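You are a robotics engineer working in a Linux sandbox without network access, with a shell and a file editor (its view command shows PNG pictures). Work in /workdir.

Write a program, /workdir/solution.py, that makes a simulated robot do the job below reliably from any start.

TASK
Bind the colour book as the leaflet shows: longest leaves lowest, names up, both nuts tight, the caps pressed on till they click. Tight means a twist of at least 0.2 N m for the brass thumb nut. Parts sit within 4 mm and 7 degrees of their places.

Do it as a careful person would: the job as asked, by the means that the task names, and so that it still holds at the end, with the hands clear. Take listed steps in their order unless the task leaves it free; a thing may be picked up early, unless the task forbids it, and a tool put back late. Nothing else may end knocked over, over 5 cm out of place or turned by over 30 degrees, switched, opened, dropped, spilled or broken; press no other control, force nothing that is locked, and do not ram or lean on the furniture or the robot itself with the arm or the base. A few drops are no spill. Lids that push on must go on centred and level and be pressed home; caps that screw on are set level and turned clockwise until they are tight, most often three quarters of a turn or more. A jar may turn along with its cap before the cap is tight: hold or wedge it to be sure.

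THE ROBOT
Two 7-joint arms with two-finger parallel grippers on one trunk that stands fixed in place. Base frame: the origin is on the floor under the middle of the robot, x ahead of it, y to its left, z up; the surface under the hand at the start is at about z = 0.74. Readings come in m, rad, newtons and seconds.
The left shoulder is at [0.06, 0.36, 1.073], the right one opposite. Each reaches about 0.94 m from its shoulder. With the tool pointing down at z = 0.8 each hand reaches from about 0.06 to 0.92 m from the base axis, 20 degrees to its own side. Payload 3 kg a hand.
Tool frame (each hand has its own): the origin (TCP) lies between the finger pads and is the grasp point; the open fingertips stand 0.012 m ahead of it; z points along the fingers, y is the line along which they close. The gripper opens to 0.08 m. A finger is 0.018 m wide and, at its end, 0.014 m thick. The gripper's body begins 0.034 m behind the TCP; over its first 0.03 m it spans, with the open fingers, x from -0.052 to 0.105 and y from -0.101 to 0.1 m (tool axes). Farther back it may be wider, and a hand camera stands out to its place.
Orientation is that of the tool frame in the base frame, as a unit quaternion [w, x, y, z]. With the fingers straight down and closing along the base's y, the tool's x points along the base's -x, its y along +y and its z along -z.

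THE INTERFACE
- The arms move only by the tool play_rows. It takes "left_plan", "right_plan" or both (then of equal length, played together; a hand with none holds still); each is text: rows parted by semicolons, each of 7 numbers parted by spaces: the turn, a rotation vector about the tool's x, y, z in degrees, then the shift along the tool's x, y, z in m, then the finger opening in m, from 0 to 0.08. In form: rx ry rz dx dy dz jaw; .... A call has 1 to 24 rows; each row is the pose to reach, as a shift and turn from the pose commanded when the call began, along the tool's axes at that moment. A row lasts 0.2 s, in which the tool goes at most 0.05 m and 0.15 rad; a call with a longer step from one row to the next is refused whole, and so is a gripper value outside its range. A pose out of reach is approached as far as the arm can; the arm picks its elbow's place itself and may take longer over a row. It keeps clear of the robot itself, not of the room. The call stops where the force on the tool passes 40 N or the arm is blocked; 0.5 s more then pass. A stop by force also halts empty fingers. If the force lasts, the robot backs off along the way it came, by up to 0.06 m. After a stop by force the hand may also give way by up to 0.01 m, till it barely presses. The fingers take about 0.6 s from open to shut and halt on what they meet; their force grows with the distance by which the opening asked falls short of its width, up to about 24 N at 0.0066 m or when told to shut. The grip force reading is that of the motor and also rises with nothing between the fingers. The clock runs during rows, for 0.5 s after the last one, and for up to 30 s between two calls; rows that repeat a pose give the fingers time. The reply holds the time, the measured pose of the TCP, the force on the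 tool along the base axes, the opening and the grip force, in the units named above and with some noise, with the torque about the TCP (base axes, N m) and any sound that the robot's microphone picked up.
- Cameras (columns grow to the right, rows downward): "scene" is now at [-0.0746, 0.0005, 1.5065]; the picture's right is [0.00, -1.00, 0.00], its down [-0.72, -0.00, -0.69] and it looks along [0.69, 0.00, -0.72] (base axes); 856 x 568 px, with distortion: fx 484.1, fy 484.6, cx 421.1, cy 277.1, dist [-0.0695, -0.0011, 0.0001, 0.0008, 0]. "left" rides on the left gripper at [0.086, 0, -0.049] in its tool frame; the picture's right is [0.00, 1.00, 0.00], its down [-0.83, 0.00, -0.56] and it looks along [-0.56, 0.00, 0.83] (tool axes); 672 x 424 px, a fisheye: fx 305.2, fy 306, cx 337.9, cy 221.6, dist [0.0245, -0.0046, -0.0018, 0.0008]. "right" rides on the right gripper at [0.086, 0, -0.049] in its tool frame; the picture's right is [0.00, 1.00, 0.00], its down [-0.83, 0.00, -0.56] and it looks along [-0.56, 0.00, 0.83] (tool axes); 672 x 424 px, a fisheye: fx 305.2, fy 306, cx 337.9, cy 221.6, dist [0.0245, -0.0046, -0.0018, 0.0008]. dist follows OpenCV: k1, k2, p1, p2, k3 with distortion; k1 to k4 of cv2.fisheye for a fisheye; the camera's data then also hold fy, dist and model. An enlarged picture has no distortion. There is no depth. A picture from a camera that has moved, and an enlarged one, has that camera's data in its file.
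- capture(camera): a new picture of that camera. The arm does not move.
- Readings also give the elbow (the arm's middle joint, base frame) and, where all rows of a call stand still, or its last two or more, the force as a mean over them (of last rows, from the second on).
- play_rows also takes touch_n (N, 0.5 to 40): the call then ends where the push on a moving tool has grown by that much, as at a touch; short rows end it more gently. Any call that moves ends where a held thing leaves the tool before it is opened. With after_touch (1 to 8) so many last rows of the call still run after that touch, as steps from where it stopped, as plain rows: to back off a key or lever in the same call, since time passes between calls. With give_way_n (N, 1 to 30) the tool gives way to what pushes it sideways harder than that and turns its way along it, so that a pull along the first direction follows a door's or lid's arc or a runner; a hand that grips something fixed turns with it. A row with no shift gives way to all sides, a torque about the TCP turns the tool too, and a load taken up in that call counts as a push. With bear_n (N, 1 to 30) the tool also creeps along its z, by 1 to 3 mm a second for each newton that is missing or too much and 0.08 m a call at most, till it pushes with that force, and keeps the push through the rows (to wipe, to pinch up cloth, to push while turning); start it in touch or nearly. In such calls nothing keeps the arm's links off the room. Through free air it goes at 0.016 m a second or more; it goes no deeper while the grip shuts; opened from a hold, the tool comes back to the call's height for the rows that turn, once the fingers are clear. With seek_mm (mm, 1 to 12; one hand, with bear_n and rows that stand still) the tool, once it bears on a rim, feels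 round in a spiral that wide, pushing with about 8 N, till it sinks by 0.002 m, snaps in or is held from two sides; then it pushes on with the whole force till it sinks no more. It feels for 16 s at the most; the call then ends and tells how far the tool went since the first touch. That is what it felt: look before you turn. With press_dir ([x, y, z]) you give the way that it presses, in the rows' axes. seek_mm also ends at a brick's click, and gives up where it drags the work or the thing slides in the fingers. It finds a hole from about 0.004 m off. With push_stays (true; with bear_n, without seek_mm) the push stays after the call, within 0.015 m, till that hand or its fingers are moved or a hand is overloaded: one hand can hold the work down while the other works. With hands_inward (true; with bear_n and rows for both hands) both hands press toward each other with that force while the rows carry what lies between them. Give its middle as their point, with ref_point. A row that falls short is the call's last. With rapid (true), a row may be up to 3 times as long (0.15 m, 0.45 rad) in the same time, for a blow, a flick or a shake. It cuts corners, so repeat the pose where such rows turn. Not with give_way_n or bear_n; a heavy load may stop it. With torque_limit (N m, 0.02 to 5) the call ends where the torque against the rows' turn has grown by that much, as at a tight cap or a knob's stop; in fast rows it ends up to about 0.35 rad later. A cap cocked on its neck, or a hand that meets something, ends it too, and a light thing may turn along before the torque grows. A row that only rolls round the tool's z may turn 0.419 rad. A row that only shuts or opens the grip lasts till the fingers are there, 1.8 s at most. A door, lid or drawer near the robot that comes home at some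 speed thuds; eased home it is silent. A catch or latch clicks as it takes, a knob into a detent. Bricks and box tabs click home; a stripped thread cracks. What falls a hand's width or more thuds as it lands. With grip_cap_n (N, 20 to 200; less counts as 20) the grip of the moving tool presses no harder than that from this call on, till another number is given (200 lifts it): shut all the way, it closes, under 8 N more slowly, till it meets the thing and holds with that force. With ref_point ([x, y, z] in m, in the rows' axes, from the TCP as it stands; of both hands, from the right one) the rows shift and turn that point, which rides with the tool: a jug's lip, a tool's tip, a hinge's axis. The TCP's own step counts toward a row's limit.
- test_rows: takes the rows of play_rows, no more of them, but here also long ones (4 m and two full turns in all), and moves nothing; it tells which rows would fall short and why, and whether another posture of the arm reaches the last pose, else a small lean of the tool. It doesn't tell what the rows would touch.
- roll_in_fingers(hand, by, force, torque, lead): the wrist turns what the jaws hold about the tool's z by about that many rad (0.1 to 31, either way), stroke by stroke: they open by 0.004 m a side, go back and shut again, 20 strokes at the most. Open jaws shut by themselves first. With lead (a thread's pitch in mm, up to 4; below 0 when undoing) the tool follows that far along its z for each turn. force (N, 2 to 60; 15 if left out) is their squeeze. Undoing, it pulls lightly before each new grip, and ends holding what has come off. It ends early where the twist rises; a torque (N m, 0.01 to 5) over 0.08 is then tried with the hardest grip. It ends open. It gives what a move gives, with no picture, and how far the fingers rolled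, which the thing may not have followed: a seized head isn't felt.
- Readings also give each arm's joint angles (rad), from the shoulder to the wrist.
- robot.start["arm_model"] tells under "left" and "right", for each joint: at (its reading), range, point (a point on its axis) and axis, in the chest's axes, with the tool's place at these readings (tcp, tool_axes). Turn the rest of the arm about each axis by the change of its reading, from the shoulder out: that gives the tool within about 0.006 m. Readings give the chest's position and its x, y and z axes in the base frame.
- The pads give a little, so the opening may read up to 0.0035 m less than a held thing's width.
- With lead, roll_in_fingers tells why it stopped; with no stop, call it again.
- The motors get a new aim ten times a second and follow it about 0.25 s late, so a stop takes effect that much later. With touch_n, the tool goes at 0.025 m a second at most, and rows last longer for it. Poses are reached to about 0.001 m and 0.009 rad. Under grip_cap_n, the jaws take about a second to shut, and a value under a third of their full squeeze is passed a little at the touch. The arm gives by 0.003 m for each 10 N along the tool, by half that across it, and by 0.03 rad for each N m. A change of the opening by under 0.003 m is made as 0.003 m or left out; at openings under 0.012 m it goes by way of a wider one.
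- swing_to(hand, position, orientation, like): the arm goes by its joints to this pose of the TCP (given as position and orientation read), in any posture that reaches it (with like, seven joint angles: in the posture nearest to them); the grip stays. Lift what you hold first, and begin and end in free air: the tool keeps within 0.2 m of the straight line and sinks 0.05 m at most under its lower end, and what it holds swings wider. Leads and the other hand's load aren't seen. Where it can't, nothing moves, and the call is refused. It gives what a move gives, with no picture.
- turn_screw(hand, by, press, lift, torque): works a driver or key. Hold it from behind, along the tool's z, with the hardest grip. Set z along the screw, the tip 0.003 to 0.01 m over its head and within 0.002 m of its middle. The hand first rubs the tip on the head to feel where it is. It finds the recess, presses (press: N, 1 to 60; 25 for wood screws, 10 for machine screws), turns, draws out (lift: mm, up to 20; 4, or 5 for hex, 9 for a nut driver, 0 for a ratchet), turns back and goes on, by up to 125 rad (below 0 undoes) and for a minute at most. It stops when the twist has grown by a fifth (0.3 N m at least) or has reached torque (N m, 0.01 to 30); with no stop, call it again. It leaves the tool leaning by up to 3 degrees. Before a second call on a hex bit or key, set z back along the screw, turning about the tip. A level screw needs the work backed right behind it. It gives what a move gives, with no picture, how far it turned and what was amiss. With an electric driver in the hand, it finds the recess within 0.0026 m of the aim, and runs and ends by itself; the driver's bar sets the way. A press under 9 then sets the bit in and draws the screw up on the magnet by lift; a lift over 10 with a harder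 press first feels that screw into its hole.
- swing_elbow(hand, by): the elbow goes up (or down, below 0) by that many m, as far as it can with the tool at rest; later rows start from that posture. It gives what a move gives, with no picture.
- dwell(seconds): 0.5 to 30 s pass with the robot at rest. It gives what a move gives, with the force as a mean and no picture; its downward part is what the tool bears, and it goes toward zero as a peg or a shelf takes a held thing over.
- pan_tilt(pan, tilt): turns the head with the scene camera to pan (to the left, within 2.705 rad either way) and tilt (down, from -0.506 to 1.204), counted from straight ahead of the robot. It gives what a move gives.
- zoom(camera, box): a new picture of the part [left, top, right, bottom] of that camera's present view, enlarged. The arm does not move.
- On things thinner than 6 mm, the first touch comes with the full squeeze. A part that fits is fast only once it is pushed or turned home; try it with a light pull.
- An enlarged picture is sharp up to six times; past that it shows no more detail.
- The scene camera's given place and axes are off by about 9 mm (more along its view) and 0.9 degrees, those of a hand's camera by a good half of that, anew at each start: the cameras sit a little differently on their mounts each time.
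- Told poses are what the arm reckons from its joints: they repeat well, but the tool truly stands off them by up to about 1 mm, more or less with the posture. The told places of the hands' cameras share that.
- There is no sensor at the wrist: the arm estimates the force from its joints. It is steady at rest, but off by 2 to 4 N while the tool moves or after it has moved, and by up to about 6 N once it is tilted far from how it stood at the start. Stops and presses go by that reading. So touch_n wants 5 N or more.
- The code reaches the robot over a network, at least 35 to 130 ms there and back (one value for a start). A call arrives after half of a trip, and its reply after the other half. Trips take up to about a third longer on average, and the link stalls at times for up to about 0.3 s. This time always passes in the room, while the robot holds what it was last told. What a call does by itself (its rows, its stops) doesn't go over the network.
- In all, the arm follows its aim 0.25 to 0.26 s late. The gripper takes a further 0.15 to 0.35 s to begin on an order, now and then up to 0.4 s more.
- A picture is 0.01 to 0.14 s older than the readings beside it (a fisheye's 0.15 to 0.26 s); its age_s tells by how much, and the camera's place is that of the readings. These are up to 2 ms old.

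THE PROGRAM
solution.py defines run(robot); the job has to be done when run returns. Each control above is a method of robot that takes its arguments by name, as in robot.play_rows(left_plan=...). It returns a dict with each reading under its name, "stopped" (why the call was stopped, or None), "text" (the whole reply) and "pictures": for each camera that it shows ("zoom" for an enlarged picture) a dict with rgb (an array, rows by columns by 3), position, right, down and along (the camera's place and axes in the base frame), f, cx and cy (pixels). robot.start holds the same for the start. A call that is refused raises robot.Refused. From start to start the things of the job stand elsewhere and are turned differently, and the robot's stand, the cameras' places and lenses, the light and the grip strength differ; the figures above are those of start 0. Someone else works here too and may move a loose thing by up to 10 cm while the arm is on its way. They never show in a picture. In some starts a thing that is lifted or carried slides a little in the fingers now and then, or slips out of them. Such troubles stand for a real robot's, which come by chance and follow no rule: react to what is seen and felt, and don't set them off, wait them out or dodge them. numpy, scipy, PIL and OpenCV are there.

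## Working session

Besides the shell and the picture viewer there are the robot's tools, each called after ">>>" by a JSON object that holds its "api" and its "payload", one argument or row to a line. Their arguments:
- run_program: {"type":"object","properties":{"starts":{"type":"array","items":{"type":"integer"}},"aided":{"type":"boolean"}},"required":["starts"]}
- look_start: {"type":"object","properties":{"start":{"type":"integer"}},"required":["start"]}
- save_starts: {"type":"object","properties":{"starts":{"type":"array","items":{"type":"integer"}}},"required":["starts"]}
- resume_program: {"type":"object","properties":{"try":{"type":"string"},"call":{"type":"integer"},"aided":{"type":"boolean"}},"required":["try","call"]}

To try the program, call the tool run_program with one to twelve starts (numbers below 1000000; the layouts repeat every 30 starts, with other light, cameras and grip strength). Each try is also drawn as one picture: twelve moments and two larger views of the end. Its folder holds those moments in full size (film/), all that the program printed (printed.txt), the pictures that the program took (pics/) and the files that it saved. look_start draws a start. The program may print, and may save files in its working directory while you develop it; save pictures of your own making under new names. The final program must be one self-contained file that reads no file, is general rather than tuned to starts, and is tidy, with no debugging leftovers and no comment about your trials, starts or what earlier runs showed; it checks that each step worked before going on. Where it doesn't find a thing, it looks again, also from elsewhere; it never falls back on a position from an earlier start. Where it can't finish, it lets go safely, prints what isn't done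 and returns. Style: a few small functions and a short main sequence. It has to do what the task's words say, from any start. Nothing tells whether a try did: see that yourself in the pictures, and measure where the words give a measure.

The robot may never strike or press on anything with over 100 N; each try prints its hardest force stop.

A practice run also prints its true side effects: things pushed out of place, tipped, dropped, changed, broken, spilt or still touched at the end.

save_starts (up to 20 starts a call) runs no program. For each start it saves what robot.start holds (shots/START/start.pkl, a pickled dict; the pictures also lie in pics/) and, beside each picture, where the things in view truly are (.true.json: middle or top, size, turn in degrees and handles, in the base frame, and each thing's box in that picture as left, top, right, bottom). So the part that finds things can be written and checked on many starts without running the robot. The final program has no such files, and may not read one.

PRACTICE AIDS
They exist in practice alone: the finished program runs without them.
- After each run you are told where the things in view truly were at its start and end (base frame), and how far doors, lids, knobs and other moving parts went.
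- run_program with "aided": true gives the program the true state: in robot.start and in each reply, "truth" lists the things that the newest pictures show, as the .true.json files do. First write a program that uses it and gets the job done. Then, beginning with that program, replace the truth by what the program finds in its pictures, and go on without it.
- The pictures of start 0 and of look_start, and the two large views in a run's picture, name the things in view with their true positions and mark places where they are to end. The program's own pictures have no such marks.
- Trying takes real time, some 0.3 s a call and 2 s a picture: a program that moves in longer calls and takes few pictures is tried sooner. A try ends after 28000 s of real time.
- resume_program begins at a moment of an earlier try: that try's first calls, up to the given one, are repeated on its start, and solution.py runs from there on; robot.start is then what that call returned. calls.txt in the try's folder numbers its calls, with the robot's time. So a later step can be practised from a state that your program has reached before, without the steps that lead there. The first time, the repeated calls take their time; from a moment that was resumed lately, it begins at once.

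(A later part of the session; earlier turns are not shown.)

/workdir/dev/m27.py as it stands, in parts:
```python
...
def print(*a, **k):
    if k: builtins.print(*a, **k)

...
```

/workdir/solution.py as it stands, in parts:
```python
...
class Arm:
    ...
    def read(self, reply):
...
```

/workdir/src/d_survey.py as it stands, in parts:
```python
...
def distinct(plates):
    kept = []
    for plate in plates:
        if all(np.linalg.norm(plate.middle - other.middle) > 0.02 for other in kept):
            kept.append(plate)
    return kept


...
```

```bash
cd /workdir && sed -n 1421,1852p solution.py
```

```text
        views = []
        for k, side in enumerate(sides):
            for back in (0.17, -0.03)[::(-1) ** k]:
                place = arm.board[:3, 3] + [-back, side * arm.outward, MAT - BOARD]
                arm.travel(arm.within_reach(arm.looking_at(place, 0.23)), jaw=0.08)
                views.append(arm.look())
        for kind in (NUT, CAP):
            for place in likely_places(views, kind, arm.board)[:5]:
                known = [part.middle for part in found if part.kind is kind]
                if len(known) < wanted.count(kind) and all(np.linalg.norm(place - p) > 0.018 for p in known):
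                    part = examine(arm, kind, place)
                    found += [part] if part and all(np.linalg.norm(part.middle - p) > 0.01 for p in known) else []
        if len(found) == len(wanted):
            break
    return found


# ---------------------------------------------------------------- bringing nuts and caps to their posts

NUT_GAPE = 0.035
MOUNTING_LEANS = (25, 33, 42)
TURNING_LEANS = (-25, -20, -15, -8, 0, 10, 20, 30, 36, 42, 47)


def leaflet_points(board):
    y, z = np.meshgrid(np.arange(-0.32, 0.1, 0.02), np.arange(0, 0.2, 0.02))
    return board[:3, 3] + np.stack([LEAFLET + 0.55 * z, y, z + TABLE - BOARD], -1).reshape(-1, 3)


def hindrance(arm, pose, jaw, obstacles):
    """By how much a pose is out of reach, too low for the hand's cameras, or too near to things."""
    corners = np.array([(box[i, 0], 0, box[1, 2]) for box in hand_boxes(jaw)[:3] for i in (0, 1)])
    return max(0, arm.stretch(pose) - LONGEST_STRETCH, MAT + 0.003 - carry(pose.matrix, corners)[:, 2].min(),
               0.005 - clearance(pose, jaw, obstacles))


def ground_heights(part, points):
    """How high the ground is under points near a part: the tray's where the picture shows wood, else the table's."""
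    colours = part.ground.colours(points[None] * [1, 1, 0] + MAT * UP)[0]
    wood = colours[:, 0] - colours[:, 2] > 0.35
    return np.maximum(np.where(wood, MAT, TABLE), part.middle[2] - part.kind.depth(part.axis) - 0.001)


def holds_on(arm, part):
    """Poses that take a part by its wall or its ends with the finger tips just over the ground.

    For want of room it may be taken with the pads' front edges."""
    kind, bearing = part.kind, arm.bearing(part.middle)
    square = heading(arm.board[:, 0] if abs(part.axis[2]) > 0.99 else part.axis)
    soles = np.array([(x, side * (kind.radius + y), 0.013) for x in np.linspace(-0.01, 0.01, 9)
                      for side in (-1, 1) for y in (0.004, 0.013, 0.022)])
    ways = [(kind.turn_point, 0, lean) for lean in TURNING_LEANS] + [(kind.turn_point, 0.006, lean) for lean in (0, 10)]
    ways += [(kind.mount_point, 0, lean) for lean in MOUNTING_LEANS if part.is_upright]
    for (point, forward, lean), turn in itertools.product(ways, range(0, 360, 15)):
        yaw = wrap(square + turn, bearing + 140 * arm.outward)
        pose = pose_putting(np.add(point, [forward, 0, 0]), part.middle, yaw, lean)
        if arm.can_turn_to(pose):
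            tips = carry(pose.matrix, soles)
            yield pose.shifted(max(0, (ground_heights(part, tips) - tips[:, 2]).max() + 0.001) * UP), point


def righting_lean(held):
    """The lean at which a held part stands most nearly upright, and the tilt that it has then."""
    return min(((lean, tilt_of(Pose(np.zeros(3), 0, lean).matrix[:3, :3] @ held.axis)) for lean in TURNING_LEANS),
               key=lambda item: item[1])


def mounting_pose(arm, point, post, lean):
    """The pose of least yaw in which the arm gets a point of its tool over a post, or None.

    At the greatest lean the wrist may flip on the way and run against its joints' ends."""
    tip = carry(arm.board, post) + 0.007 * UP
    poses = (pose_putting(point, tip, yaw, lean) for yaw in np.linspace(heading(arm.board[:, 0]), arm.bearing(tip), 4))
    return next((pose for pose in poses if lean < MOUNTING_LEANS[-1] and arm.stretch(pose) < LONGEST_STRETCH), None)


@dataclass
class Hold:
    """A way to take a part, and the pose in which it then goes on its post; None if it has to be set down first."""
    cost: float
    arm: Arm
    part: Part
    pose: Pose
    mounting: Pose

    def is_in_reach(self):
        return self.arm.can_visit([self.pose, self.mounting] if self.mounting else [self.pose])


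def choose_hold(bench, kind, post):
    """The best way to take one of the loose parts of a kind: straight to its post, or else to stand it up."""
    holds = []
    for arm, part in itertools.product(bench.arms, (part for part in bench.loose if part.kind is kind)):
        obstacles = bench.obstacles(but=part)
        for pose, point in holds_on(arm, part):
            held = part.moved(np.linalg.inv(pose.matrix))
            mounting = mounting_pose(arm, point, post, pose.lean) if point == kind.mount_point else None
            skew = np.degrees(np.arcsin(abs(held.axis[1])))
            amiss = hindrance(arm, pose, 2 * kind.radius + 0.014, obstacles)
            cost = 0 if mounting else 30 + righting_lean(held)[1]
            cost += 4 * min(skew, 90 - skew) + 20000 * amiss + 150 * (amiss > 0.0045)
            cost += 2000 * np.linalg.norm(held.middle - point) + 40000 * max(held.middle[2] - 0.0125, 0)
            cost += 0.05 * abs(pose.lean) + 0.02 * abs(pose.yaw - arm.bearing(part.middle) - 30 * arm.outward)
            cost += 50 * sum(arm is hold.arm and abs(pose.yaw - hold.pose.yaw) < 20 and
                             np.linalg.norm(part.middle - hold.part.middle) < 0.005 for hold in bench.tried)
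            holds.append(Hold(cost, arm, part, pose, mounting))
    if not holds:
        raise Trouble(f"no loose {kind.name} is to be seen")
    holds.sort(key=lambda hold: hold.cost)
    hold = next(filter(Hold.is_in_reach, holds[:60]), holds[0])
    return hold


def pick_part(hold):
    """Look once more, then take the part; gives it in the tool's frame."""
    arm, part, gape = hold.arm, hold.part, 2 * hold.part.kind.radius + 0.014
    arm.take_turn()
    arm.travel(hold.pose.shifted(0.03 * UP), jaw=gape)
    seen = seen_near(arm.look(around(part.middle, 0.026)), part, UP)
    if seen is None or np.linalg.norm(seen.middle - part.middle) > 0.005:
        raise Trouble(f"a {part.kind.name} is no longer where it was")
    pose = hold.pose.shifted(seen.middle - part.middle)
    arm.reach(pose.shifted(0.018 * UP), within=0.002)
    if not arm.go(pose, speed=0.25, touch_n=8) or not arm.grip(0.012, 2 * part.kind.radius + 0.004):
        raise Trouble(f"a {part.kind.name} is not to be gripped")
    held = Part(part.kind, seen.middle, UP if part.is_upright else part.axis).moved(np.linalg.inv(arm.T))
    held.middle[1] = 0
    arm.reach(arm.asked.shifted(0.03 * UP))
    return held


def set_down(bench, arm, held):
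    """Stand a held part on a free spot of the tray, as upright as the wrist allows; gives the spot."""
    spot, lean, obstacles = bench.free_spot(), righting_lean(held)[0], bench.obstacles()
    poses = []
    for turn in (90, 270, 60, 120, 240, 30, 150, 210):
        pose = pose_putting(held.middle, spot, arm.bearing(spot) + turn * arm.outward, lean)
        lowest = min(held.moved(pose.matrix).hull[:, 2].min(), carry(pose.matrix, pad_corner(lean))[2])
        poses.append(pose.shifted((MAT + 0.001 - lowest) * UP))
    pose = min(poses, key=lambda pose: hindrance(arm, pose, arm.width + 0.012, obstacles))
    arm.travel(pose.shifted(0.012 * UP), within=0.002)
    arm.go(pose, speed=0.08, touch_n=7)
    arm.fingers(arm.width + 0.012)
    arm.reach(arm.asked.shifted(0.03 * UP))
    return spot


def slip_over(bench, arm, held, post, yaw):
    """Measure a held part and its post in one picture, and let it go over the post's tip; tells whether it did."""
    kind, lean, posts = held.kind, arm.asked.lean, POSTS[POSTS[:, 1] * post[1] > 0]

    def over(offset):
        return pose_putting(held.middle, carry(arm.board, post + offset + kind.depth(UP) * UP), yaw, lean)

    aside = np.clip(carry(np.linalg.inv(arm.board), arm.pose.position)[1], -0.19, 0.19) - post[1]
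    arm.skim([arm.asked, over([-0.03, aside, 0]).at_height(arm.asked.position[2])], bench.obstacles(), 0.009)
    arm.travel(over([-0.026, 0, 0.012]), height=over(0.022 * UP).position[2])
    guess = held.moved(arm.T)
    view = arm.look(np.vstack([around(guess.middle, 0.02), *(around(tip, 0.012) for tip in carry(arm.board, posts))]))
    seen, board = seen_near(view, guess, UP, least=0.3, sway=0), fit_board(view, arm.board, posts)
    if board is None:
        raise Trouble("the board is no longer where it was")
    arm.note_board(board)
    if seen is None or np.linalg.norm(seen.middle - guess.middle) > 0.003:
        return False
    held = seen.moved(np.linalg.inv(arm.T))
    for aside in (np.zeros(3), *0.0012 * spokes(6)[[0, 3, 1, 4, 2, 5]]):
        arm.reach(over(aside + 0.004 * UP), within=0.001)
        arm.go(over(aside - 0.0035 * UP), speed=0.04, touch_n=7)
        if arm.pose.position[2] < over(-0.0018 * UP).position[2]:
            arm.fingers(arm.width + 0.008)
            arm.reach(arm.asked.shifted(0.02 * UP))
            return True
        arm.go(over(aside + 0.004 * UP), speed=0.1)
    return False


def height_on_post(arm, kind, post):
    """How high over the bar a part of this kind stands on a post, or None if there is none."""
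    tip = carry(arm.board, post)
    pose = pose_putting(kind.mount_point, tip + 0.025 * UP, heading(arm.board[:, 0]), 22.0)
    arm.travel(arm.within_reach(pose), jaw=NUT_GAPE, height=0.855)
    part = Part(kind, tip * [1, 1, 0] + (BAR_SEAT + 0.004 + kind.depth(UP)) * UP, UP)
    seen = seen_near(arm.look(around(part.middle, 0.03)), part, (tip - arm.eye) * [1, 1, 0], least=0.55, sway=0)
    if seen is None or np.linalg.norm((seen.middle - tip)[:2]) > 0.003:
        return None
    return seen.middle[2] - kind.depth(UP) - BAR_SEAT


def put_on_post(bench, kind, post):
    """Take a loose part of this kind to a post, by way of a free spot where it lies awkwardly."""
    if bench.mishap is not None:
        arm, bench.loose = bench.nearest(carry(bench.board, post))[0], []
        locate_board(arm, POSTS[1:3] if kind is NUT else POSTS[::3])
        if height_on_post(arm, kind, post) is not None:
            return
    for _ in range(7):
        if not any(part.kind is kind for part in bench.loose):
            bench.loose = find_parts(bench, bench.wanted)
        hold = choose_hold(bench, kind, post)
        bench.loose.remove(hold.part)
        bench.tried.append(hold)
        held = pick_part(hold)
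        if hold.mounting and slip_over(bench, hold.arm, held, post, hold.mounting.yaw):
            if height_on_post(hold.arm, kind, post) is None:
                break
            return
        part = examine(hold.arm, kind, set_down(bench, hold.arm, held) + 0.008 * UP)
        bench.loose += [part] if part else []
    raise Trouble(f"a {kind.name} does not go on its post")


# ---------------------------------------------------------------- tightening and pressing home

HOLDING = 28.0


def touch_board(arm, post):
    """Set shut fingers on the board's margin across from a post, leaning away from it."""
    spot = carry(arm.board, [-0.118, 0.083 * arm.outward, 0])
    pose = pose_putting(pad_corner(-15), spot, heading(spot - carry(arm.board, post)), -15)
    arm.take_turn()
    arm.travel(pose.shifted(0.018 * UP), jaw=0.0, within=0.0015)
    if arm.go(pose.shifted(-0.01 * UP), speed=0.1, touch_n=6):
        raise Trouble("the board is not under the holding hand")


def bear_down(arm, slack):
    """Press the board to the tray with no push sideways, which would drag it."""
    inward = unit((arm.shoulder - arm.pose.position) * [1, 1, 0])
    for _ in range(4):
        missing = HOLDING * UP - arm.force
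        if np.linalg.norm(missing) < slack:
            return
        arm.go(arm.asked.shifted((0.4 * missing[2] * inward - missing) / 2200), speed=0.1)
    if arm.force[2] < HOLDING / 2:
        raise Trouble("the board is not under the holding hand")


def strokes_for(arm, post):
    """Ways to turn a nut clockwise, as poses 8 degrees apart, the best first: in reach and off the next post.

    They span one or two of the nut's eight lobes, so that each new grip finds it as the last one did."""
    plain_posts = post_lines(arm.board, POSTS[1:3])

    def pose_at(turn, lean):
        pose = pose_putting(NUT.turn_point, carry(arm.board, post), heading(arm.board[:, 0]) + turn * arm.outward, lean)
        return pose.shifted((BAR_SEAT + 0.004 - carry(pose.matrix, pad_corner(lean))[2]) * UP)

    ways = [(96, 138, 0), *itertools.product([48], range(138, 163, 4), (0, -10, -20, -25, -30, -35, -40, -45))]
    ranked = []
    for span, most, lean in ways:
        poses = [pose_at(turn, lean) for turn in range(most - span, most + 1, 8)][::-arm.outward]
        amiss = max(max(0, arm.stretch(pose) - LONGEST_STRETCH, 0.0048 - clearance(pose, NUT_GAPE, plain_posts))
                    for pose in poses)
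        ranked.append((60000 * amiss + most - lean - span, poses))
    return [poses for _, poses in sorted(ranked, key=lambda way: way[0])]


def turn_nut(arm, stroke):
    """Swing back, grip the nut and turn it bit by bit. Gives how far off the hand's axis it was along the pads,
    which shows in how the hand is pulled aside; or None if it is so tight that the pads ride up its lobes."""
    back = [pose for pose in stroke[::-1] if pose.yaw > arm.asked.yaw + 1]
    arm.play([(pose, NUT_GAPE) for pose in [arm.asked] + back])
    arm.recheck(0.4)
    arm.play([(stroke[0], NUT_GAPE), (stroke[0], 0.0)])
    least, pulled = arm.width, arm.pose.position - stroke[0].position
    for k in range(1, len(stroke), 2):
        arm.play([(pose, 0.0) for pose in stroke[k:k + 2]])
        least = min(least, arm.width)
        if arm.stopped or arm.width < 2 * NUT.radius - 0.004:
            raise Trouble("a nut does not turn as it should")
        if arm.width > least + 0.0006:
            return None
    chord = direction(stroke[0].yaw) - direction(stroke[-1].yaw)
    return (arm.pose.position - stroke[-1].position - pulled) @ chord / (chord @ chord)


def screw_down(arm, post):
    """Turn a nut stroke by stroke till it is tight; gives the number of turns.

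    A leaning right hand drags the book on the way that the nut is off its axis, so it aims a little past the nut."""
    strokes = strokes_for(arm, post)
    arm.travel(strokes[0][3].shifted(0.03 * UP), jaw=NUT_GAPE)
    stroke = next((stroke for stroke in strokes[:8] if arm.can_reach(*stroke[3::-1], *stroke)), strokes[0])
    arm.reach(stroke[3].shifted(0.025 * UP), within=0.0015)
    if not arm.go(stroke[3], speed=0.2, touch_n=8):
        raise Trouble("the fingers do not get round a nut")
    shift, past = 0.0, 1.5 * (arm.side == "right" and stroke[0].lean < 0)
    for turns in np.arange(0, 9, (stroke[0].yaw - stroke[-1].yaw) / 360):
        bear_down(arm.partner, 7)
        offset = turn_nut(arm, [pose.shifted(shift * direction(stroke[0].yaw)) for pose in stroke])
        if offset is None:
            return turns
        shift = np.clip((shift + past * (shift + offset)) / 2, -0.005, 0.008)
    raise Trouble("a nut turns on and on")


def tighten(bench, post):
    """Screw a nut down while the other hand holds the book; one that stops too soon is tried once more."""
    arm = bench.left if post[1] > 0 else bench.right
    locate_board(arm, POSTS[1:3])
    touch_board(arm.partner, post)
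    bear_down(arm.partner, 2.5)
    turns = screw_down(arm, post)
    arm.fingers(NUT_GAPE)
    arm.park()
    arm.partner.let_go()
    locate_board(arm, POSTS[1:3])
    height = height_on_post(arm, NUT, post)
    if height is None or height > 0.003 or (turns < 5.3 and bench.mishap is None):
        raise Trouble("a nut does not seem to be down on the bar")


def press_home(bench, post):
    """Push a cap down with shut finger tips till it clicks; it takes only while upright, so they stay over the post."""
    arm = bench.nearest(carry(bench.board, post))[0]
    locate_board(arm, POSTS[::3])
    top = carry(arm.board, post + [0.0005, 0, 0.0065])
    poses = [pose_putting(pad_corner(lean), top, arm.bearing(top), lean) for lean in (15, 25, 33)]
    pose = min(poses, key=lambda pose: max(arm.stretch(pose), LONGEST_STRETCH - 0.005))
    arm.travel(pose.shifted(0.005 * UP), jaw=0.0, within=0.001)
    arm.sounds = ""
    arm.go(pose.shifted(-0.002 * UP), speed=0.1)
    start, inward = arm.pose.position, unit((arm.shoulder - top) * [1, 1, 0])
    for step in range(36):
        if "snap" in arm.sounds or "click" in arm.sounds or arm.stopped or arm.pose.position[2] < start[2] - 0.005:
            break
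        deeper = 0.0018 * (0.2 * inward - UP) * (arm.force[2] < 34)
        rocking = 0.001 * spokes(6)[step // 2 % 6] * (step > 20)
        arm.go(arm.asked.shifted(deeper + 0.6 * (start + rocking - arm.pose.position) * [1, 1, 0]), speed=0.1)
    arm.go(pose.shifted(0.02 * UP), speed=0.3)
    if "snap" not in arm.sounds and "click" not in arm.sounds:
        raise Trouble("a cap does not click")


# ---------------------------------------------------------------- the job

class Bench:
    """The two arms and what is known of the loose things on the table."""

    def __init__(self, robot):
        self.left, self.right = self.arms = Arm(robot, "left"), Arm(robot, "right")
        self.left.partner, self.right.partner = self.right, self.left
        self.plates, self.loose, self.wanted = [], [], [NUT, NUT, CAP, CAP]
        self.mishap, self.fumbled, self.tried = None, [], []

    @property
    def board(self):
        return self.left.board

    def nearest(self, place):
        return sorted(self.arms, key=lambda arm: np.linalg.norm(place - arm.shoulder))

    def others(self, plate):
        """All plates but this one, each where it is thought to be."""
        others = [other for other in self.plates if other is not plate]
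        return [other if other.seat is None else Plate(other.length, self.board @ other.seat, seat=other.seat)
                for other in others]

    def obstacles(self, but=None):
        return np.vstack([book_points(self.board), leaflet_points(self.board), rest_points(self.plates),
                          *(part.hull for part in self.loose if part is not but)])

    def free_spot(self):
        """Between the rests of a long leaf, where both arms reach best."""
        spots = [carry(leaf.rest, [0.004 - leaf.length / 2, 0, 0]) * [1, 1, 0] + MAT * UP
                 for leaf in self.plates if leaf.length in LENGTHS[:3]]
        spots = [spot for spot in spots if all(np.linalg.norm(spot - part.middle) > 0.05 for part in self.loose)]
        return min(spots, key=lambda spot: np.linalg.norm(spot - self.left.shoulder) / 2
                   + np.linalg.norm(spot - self.right.shoulder))

    def stand_clear(self):
        for arm in sorted(self.arms, key=lambda arm: arm.width < 0.005):
            for _ in range(3):
                try:
                    arm.let_go()
                    break
                except Trouble as trouble:
                    print(f"While the {arm.side} hand stands clear: {trouble}.")

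    def persist(self, step, *arguments):
        """Do a step; after trouble, note where the hand was, let go and have the step look at things afresh."""
        self.mishap, self.fumbled = None, []
        for _ in range(6):
            try:
                return step(self, *arguments)
            except Trouble as trouble:
                print(f"Trouble: {trouble}.")
                lower = min(self.arms, key=lambda arm: arm.pose.position[2])
                self.mishap = lower.pose.at_height(BOARD).position
                self.stand_clear()
        raise Trouble("six attempts have failed")


def stack_leaves(bench):
    """The greener leaf of each length goes to the left, the redder to the right."""
    bench.persist(take_stock)
    bench.plates.sort(key=lambda plate: (plate.is_bar, -plate.length, plate.redness))
    for k, leaf in enumerate(bench.plates[:-1]):
        bench.persist(lay_plate, leaf, frame([0, (-1) ** k * 1.5 * PITCH, (k // 2 + 1) * LEAF_THICK]))


def lay_bar(bench):
    bench.persist(lay_plate, bench.plates[-1], frame([0, 0, BAR_SEAT - BOARD]))


def screw_nuts_on(bench):
    for post in POSTS[[3, 0]]:
        bench.persist(put_on_post, NUT, post)
        bench.wanted.remove(NUT)
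    for post in POSTS[[0, 3]]:
        bench.persist(tighten, post)


def press_caps_on(bench):
    for post in POSTS[[2, 1]]:
        bench.persist(put_on_post, CAP, post)
        bench.wanted.remove(CAP)
        bench.persist(press_home, post)


def run(robot):
    bench, stages = Bench(robot), [stack_leaves, lay_bar, screw_nuts_on, press_caps_on]
    try:
        while stages:
            stages[0](bench)
            stages.pop(0)
        print("The book is bound.")
    except Trouble as trouble:
        print(f"Not done, as {trouble}:", ", ".join(stage.__name__.replace("_", " ") for stage in stages))
    bench.stand_clear()
```

```bash
cd /workdir && cat tools/build.sh; grep -n -A4 "plates = distinct(\[plate for distance" src/*.py; grep -n -A4 "hold = next(filter" src/*.py; python3 - <<'P'
import ast,sys
t=ast.parse(open('/workdir/solution.py').read())
names=[n.name for n in ast.walk(t) if isinstance(n,(ast.FunctionDef,ast.ClassDef))]
src=open('/workdir/solution.py').read()
import re
for n in set(names):
    if len(re.findall(r'\b'+n+r'\b',src))<2: print('unused',n)
for n in t.body:
    if isinstance(n,ast.Assign):
        for x in ast.walk(n.targets[0]):
            if isinstance(x,ast.Name) and len(re.findall(r'\b'+x.id+r'\b',src))<2: print('unused const',x.id)
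P
python3 -m pyflakes solution.py 2>&1 | head
```

```text
#!/bin/bash
# build.sh [extra main]  -> dev build ; build.sh final -> stripped
cd /workdir
if [ "$1" = final ]; then cat src/*.py | grep -v '#DBG' > solution.py; else cat src/*.py $1 > solution.py; fi
python3 -m py_compile solution.py
src/d_survey.py:106:    plates = distinct([plate for distance, plate in found if distance < 0.35])
src/d_survey.py-107-    log('survey', arm.side, *['\n   %d %s %.1f %.2f' % (p.length * 1e3 + .5, p.T[:3, 3], heading(p.T[:, 0]), p.redness) for p in plates])  #DBG
src/d_survey.py-108-    return plates
src/d_survey.py-109-
src/d_survey.py-110-
src/g_mount.py:95:    hold = next(filter(Hold.is_in_reach, holds[:60]), holds[0])
src/g_mount.py-96-    log('hold', hold.arm.side, kind.name, hold.part.middle, round(hold.cost, 1), [h is hold for h in holds].index(True), hold.pose.angles.round(), hold.mounting and hold.mounting.yaw, carry(np.linalg.inv(hold.pose.matrix), hold.part.middle))  #DBG
src/g_mount.py-97-    return hold
src/g_mount.py-98-
src/g_mount.py-99-
python3.13: No module named pyflakes
```

```bash
cd /workdir && python3 - <<'P'
import re
p='src/d_survey.py'; s=open(p).read().split('\n')
i=[k for k,l in enumerate(s) if l.startswith('    plates = distinct([plate for distance')][0]
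s[i:i+3]=[s[i].replace('plates = distinct','return distinct',1)]
open(p,'w').write('\n'.join(s))
p='src/g_mount.py'; s=open(p).read().split('\n')
i=[k for k,l in enumerate(s) if l.startswith('    hold = next(filter')][0]
s[i:i+3]=[s[i].replace('hold = next','return next',1)]
open(p,'w').write('\n'.join(s))
P
tools/build.sh final && grep -n -B3 -A3 -E "return distinct|return next\(filter" solution.py; cp solution.py dev/final_074.py
```

```text
886-        view = arm.look()
887-        found += [(np.linalg.norm(plate.middle - view.T[:3, 3]), plate) for plate in find_plates(view)]
888-    found.sort(key=lambda item: item[0] - 2 * item[1].fit)
889:    return distinct([plate for distance, plate in found if distance < 0.35])
890-
891-
892-def distinct(plates):
--
1526-    if not holds:
1527-        raise Trouble(f"no loose {kind.name} is to be seen")
1528-    holds.sort(key=lambda hold: hold.cost)
1529:    return next(filter(Hold.is_in_reach, holds[:60]), holds[0])
1530-
1531-
1532-def pick_part(hold):
```

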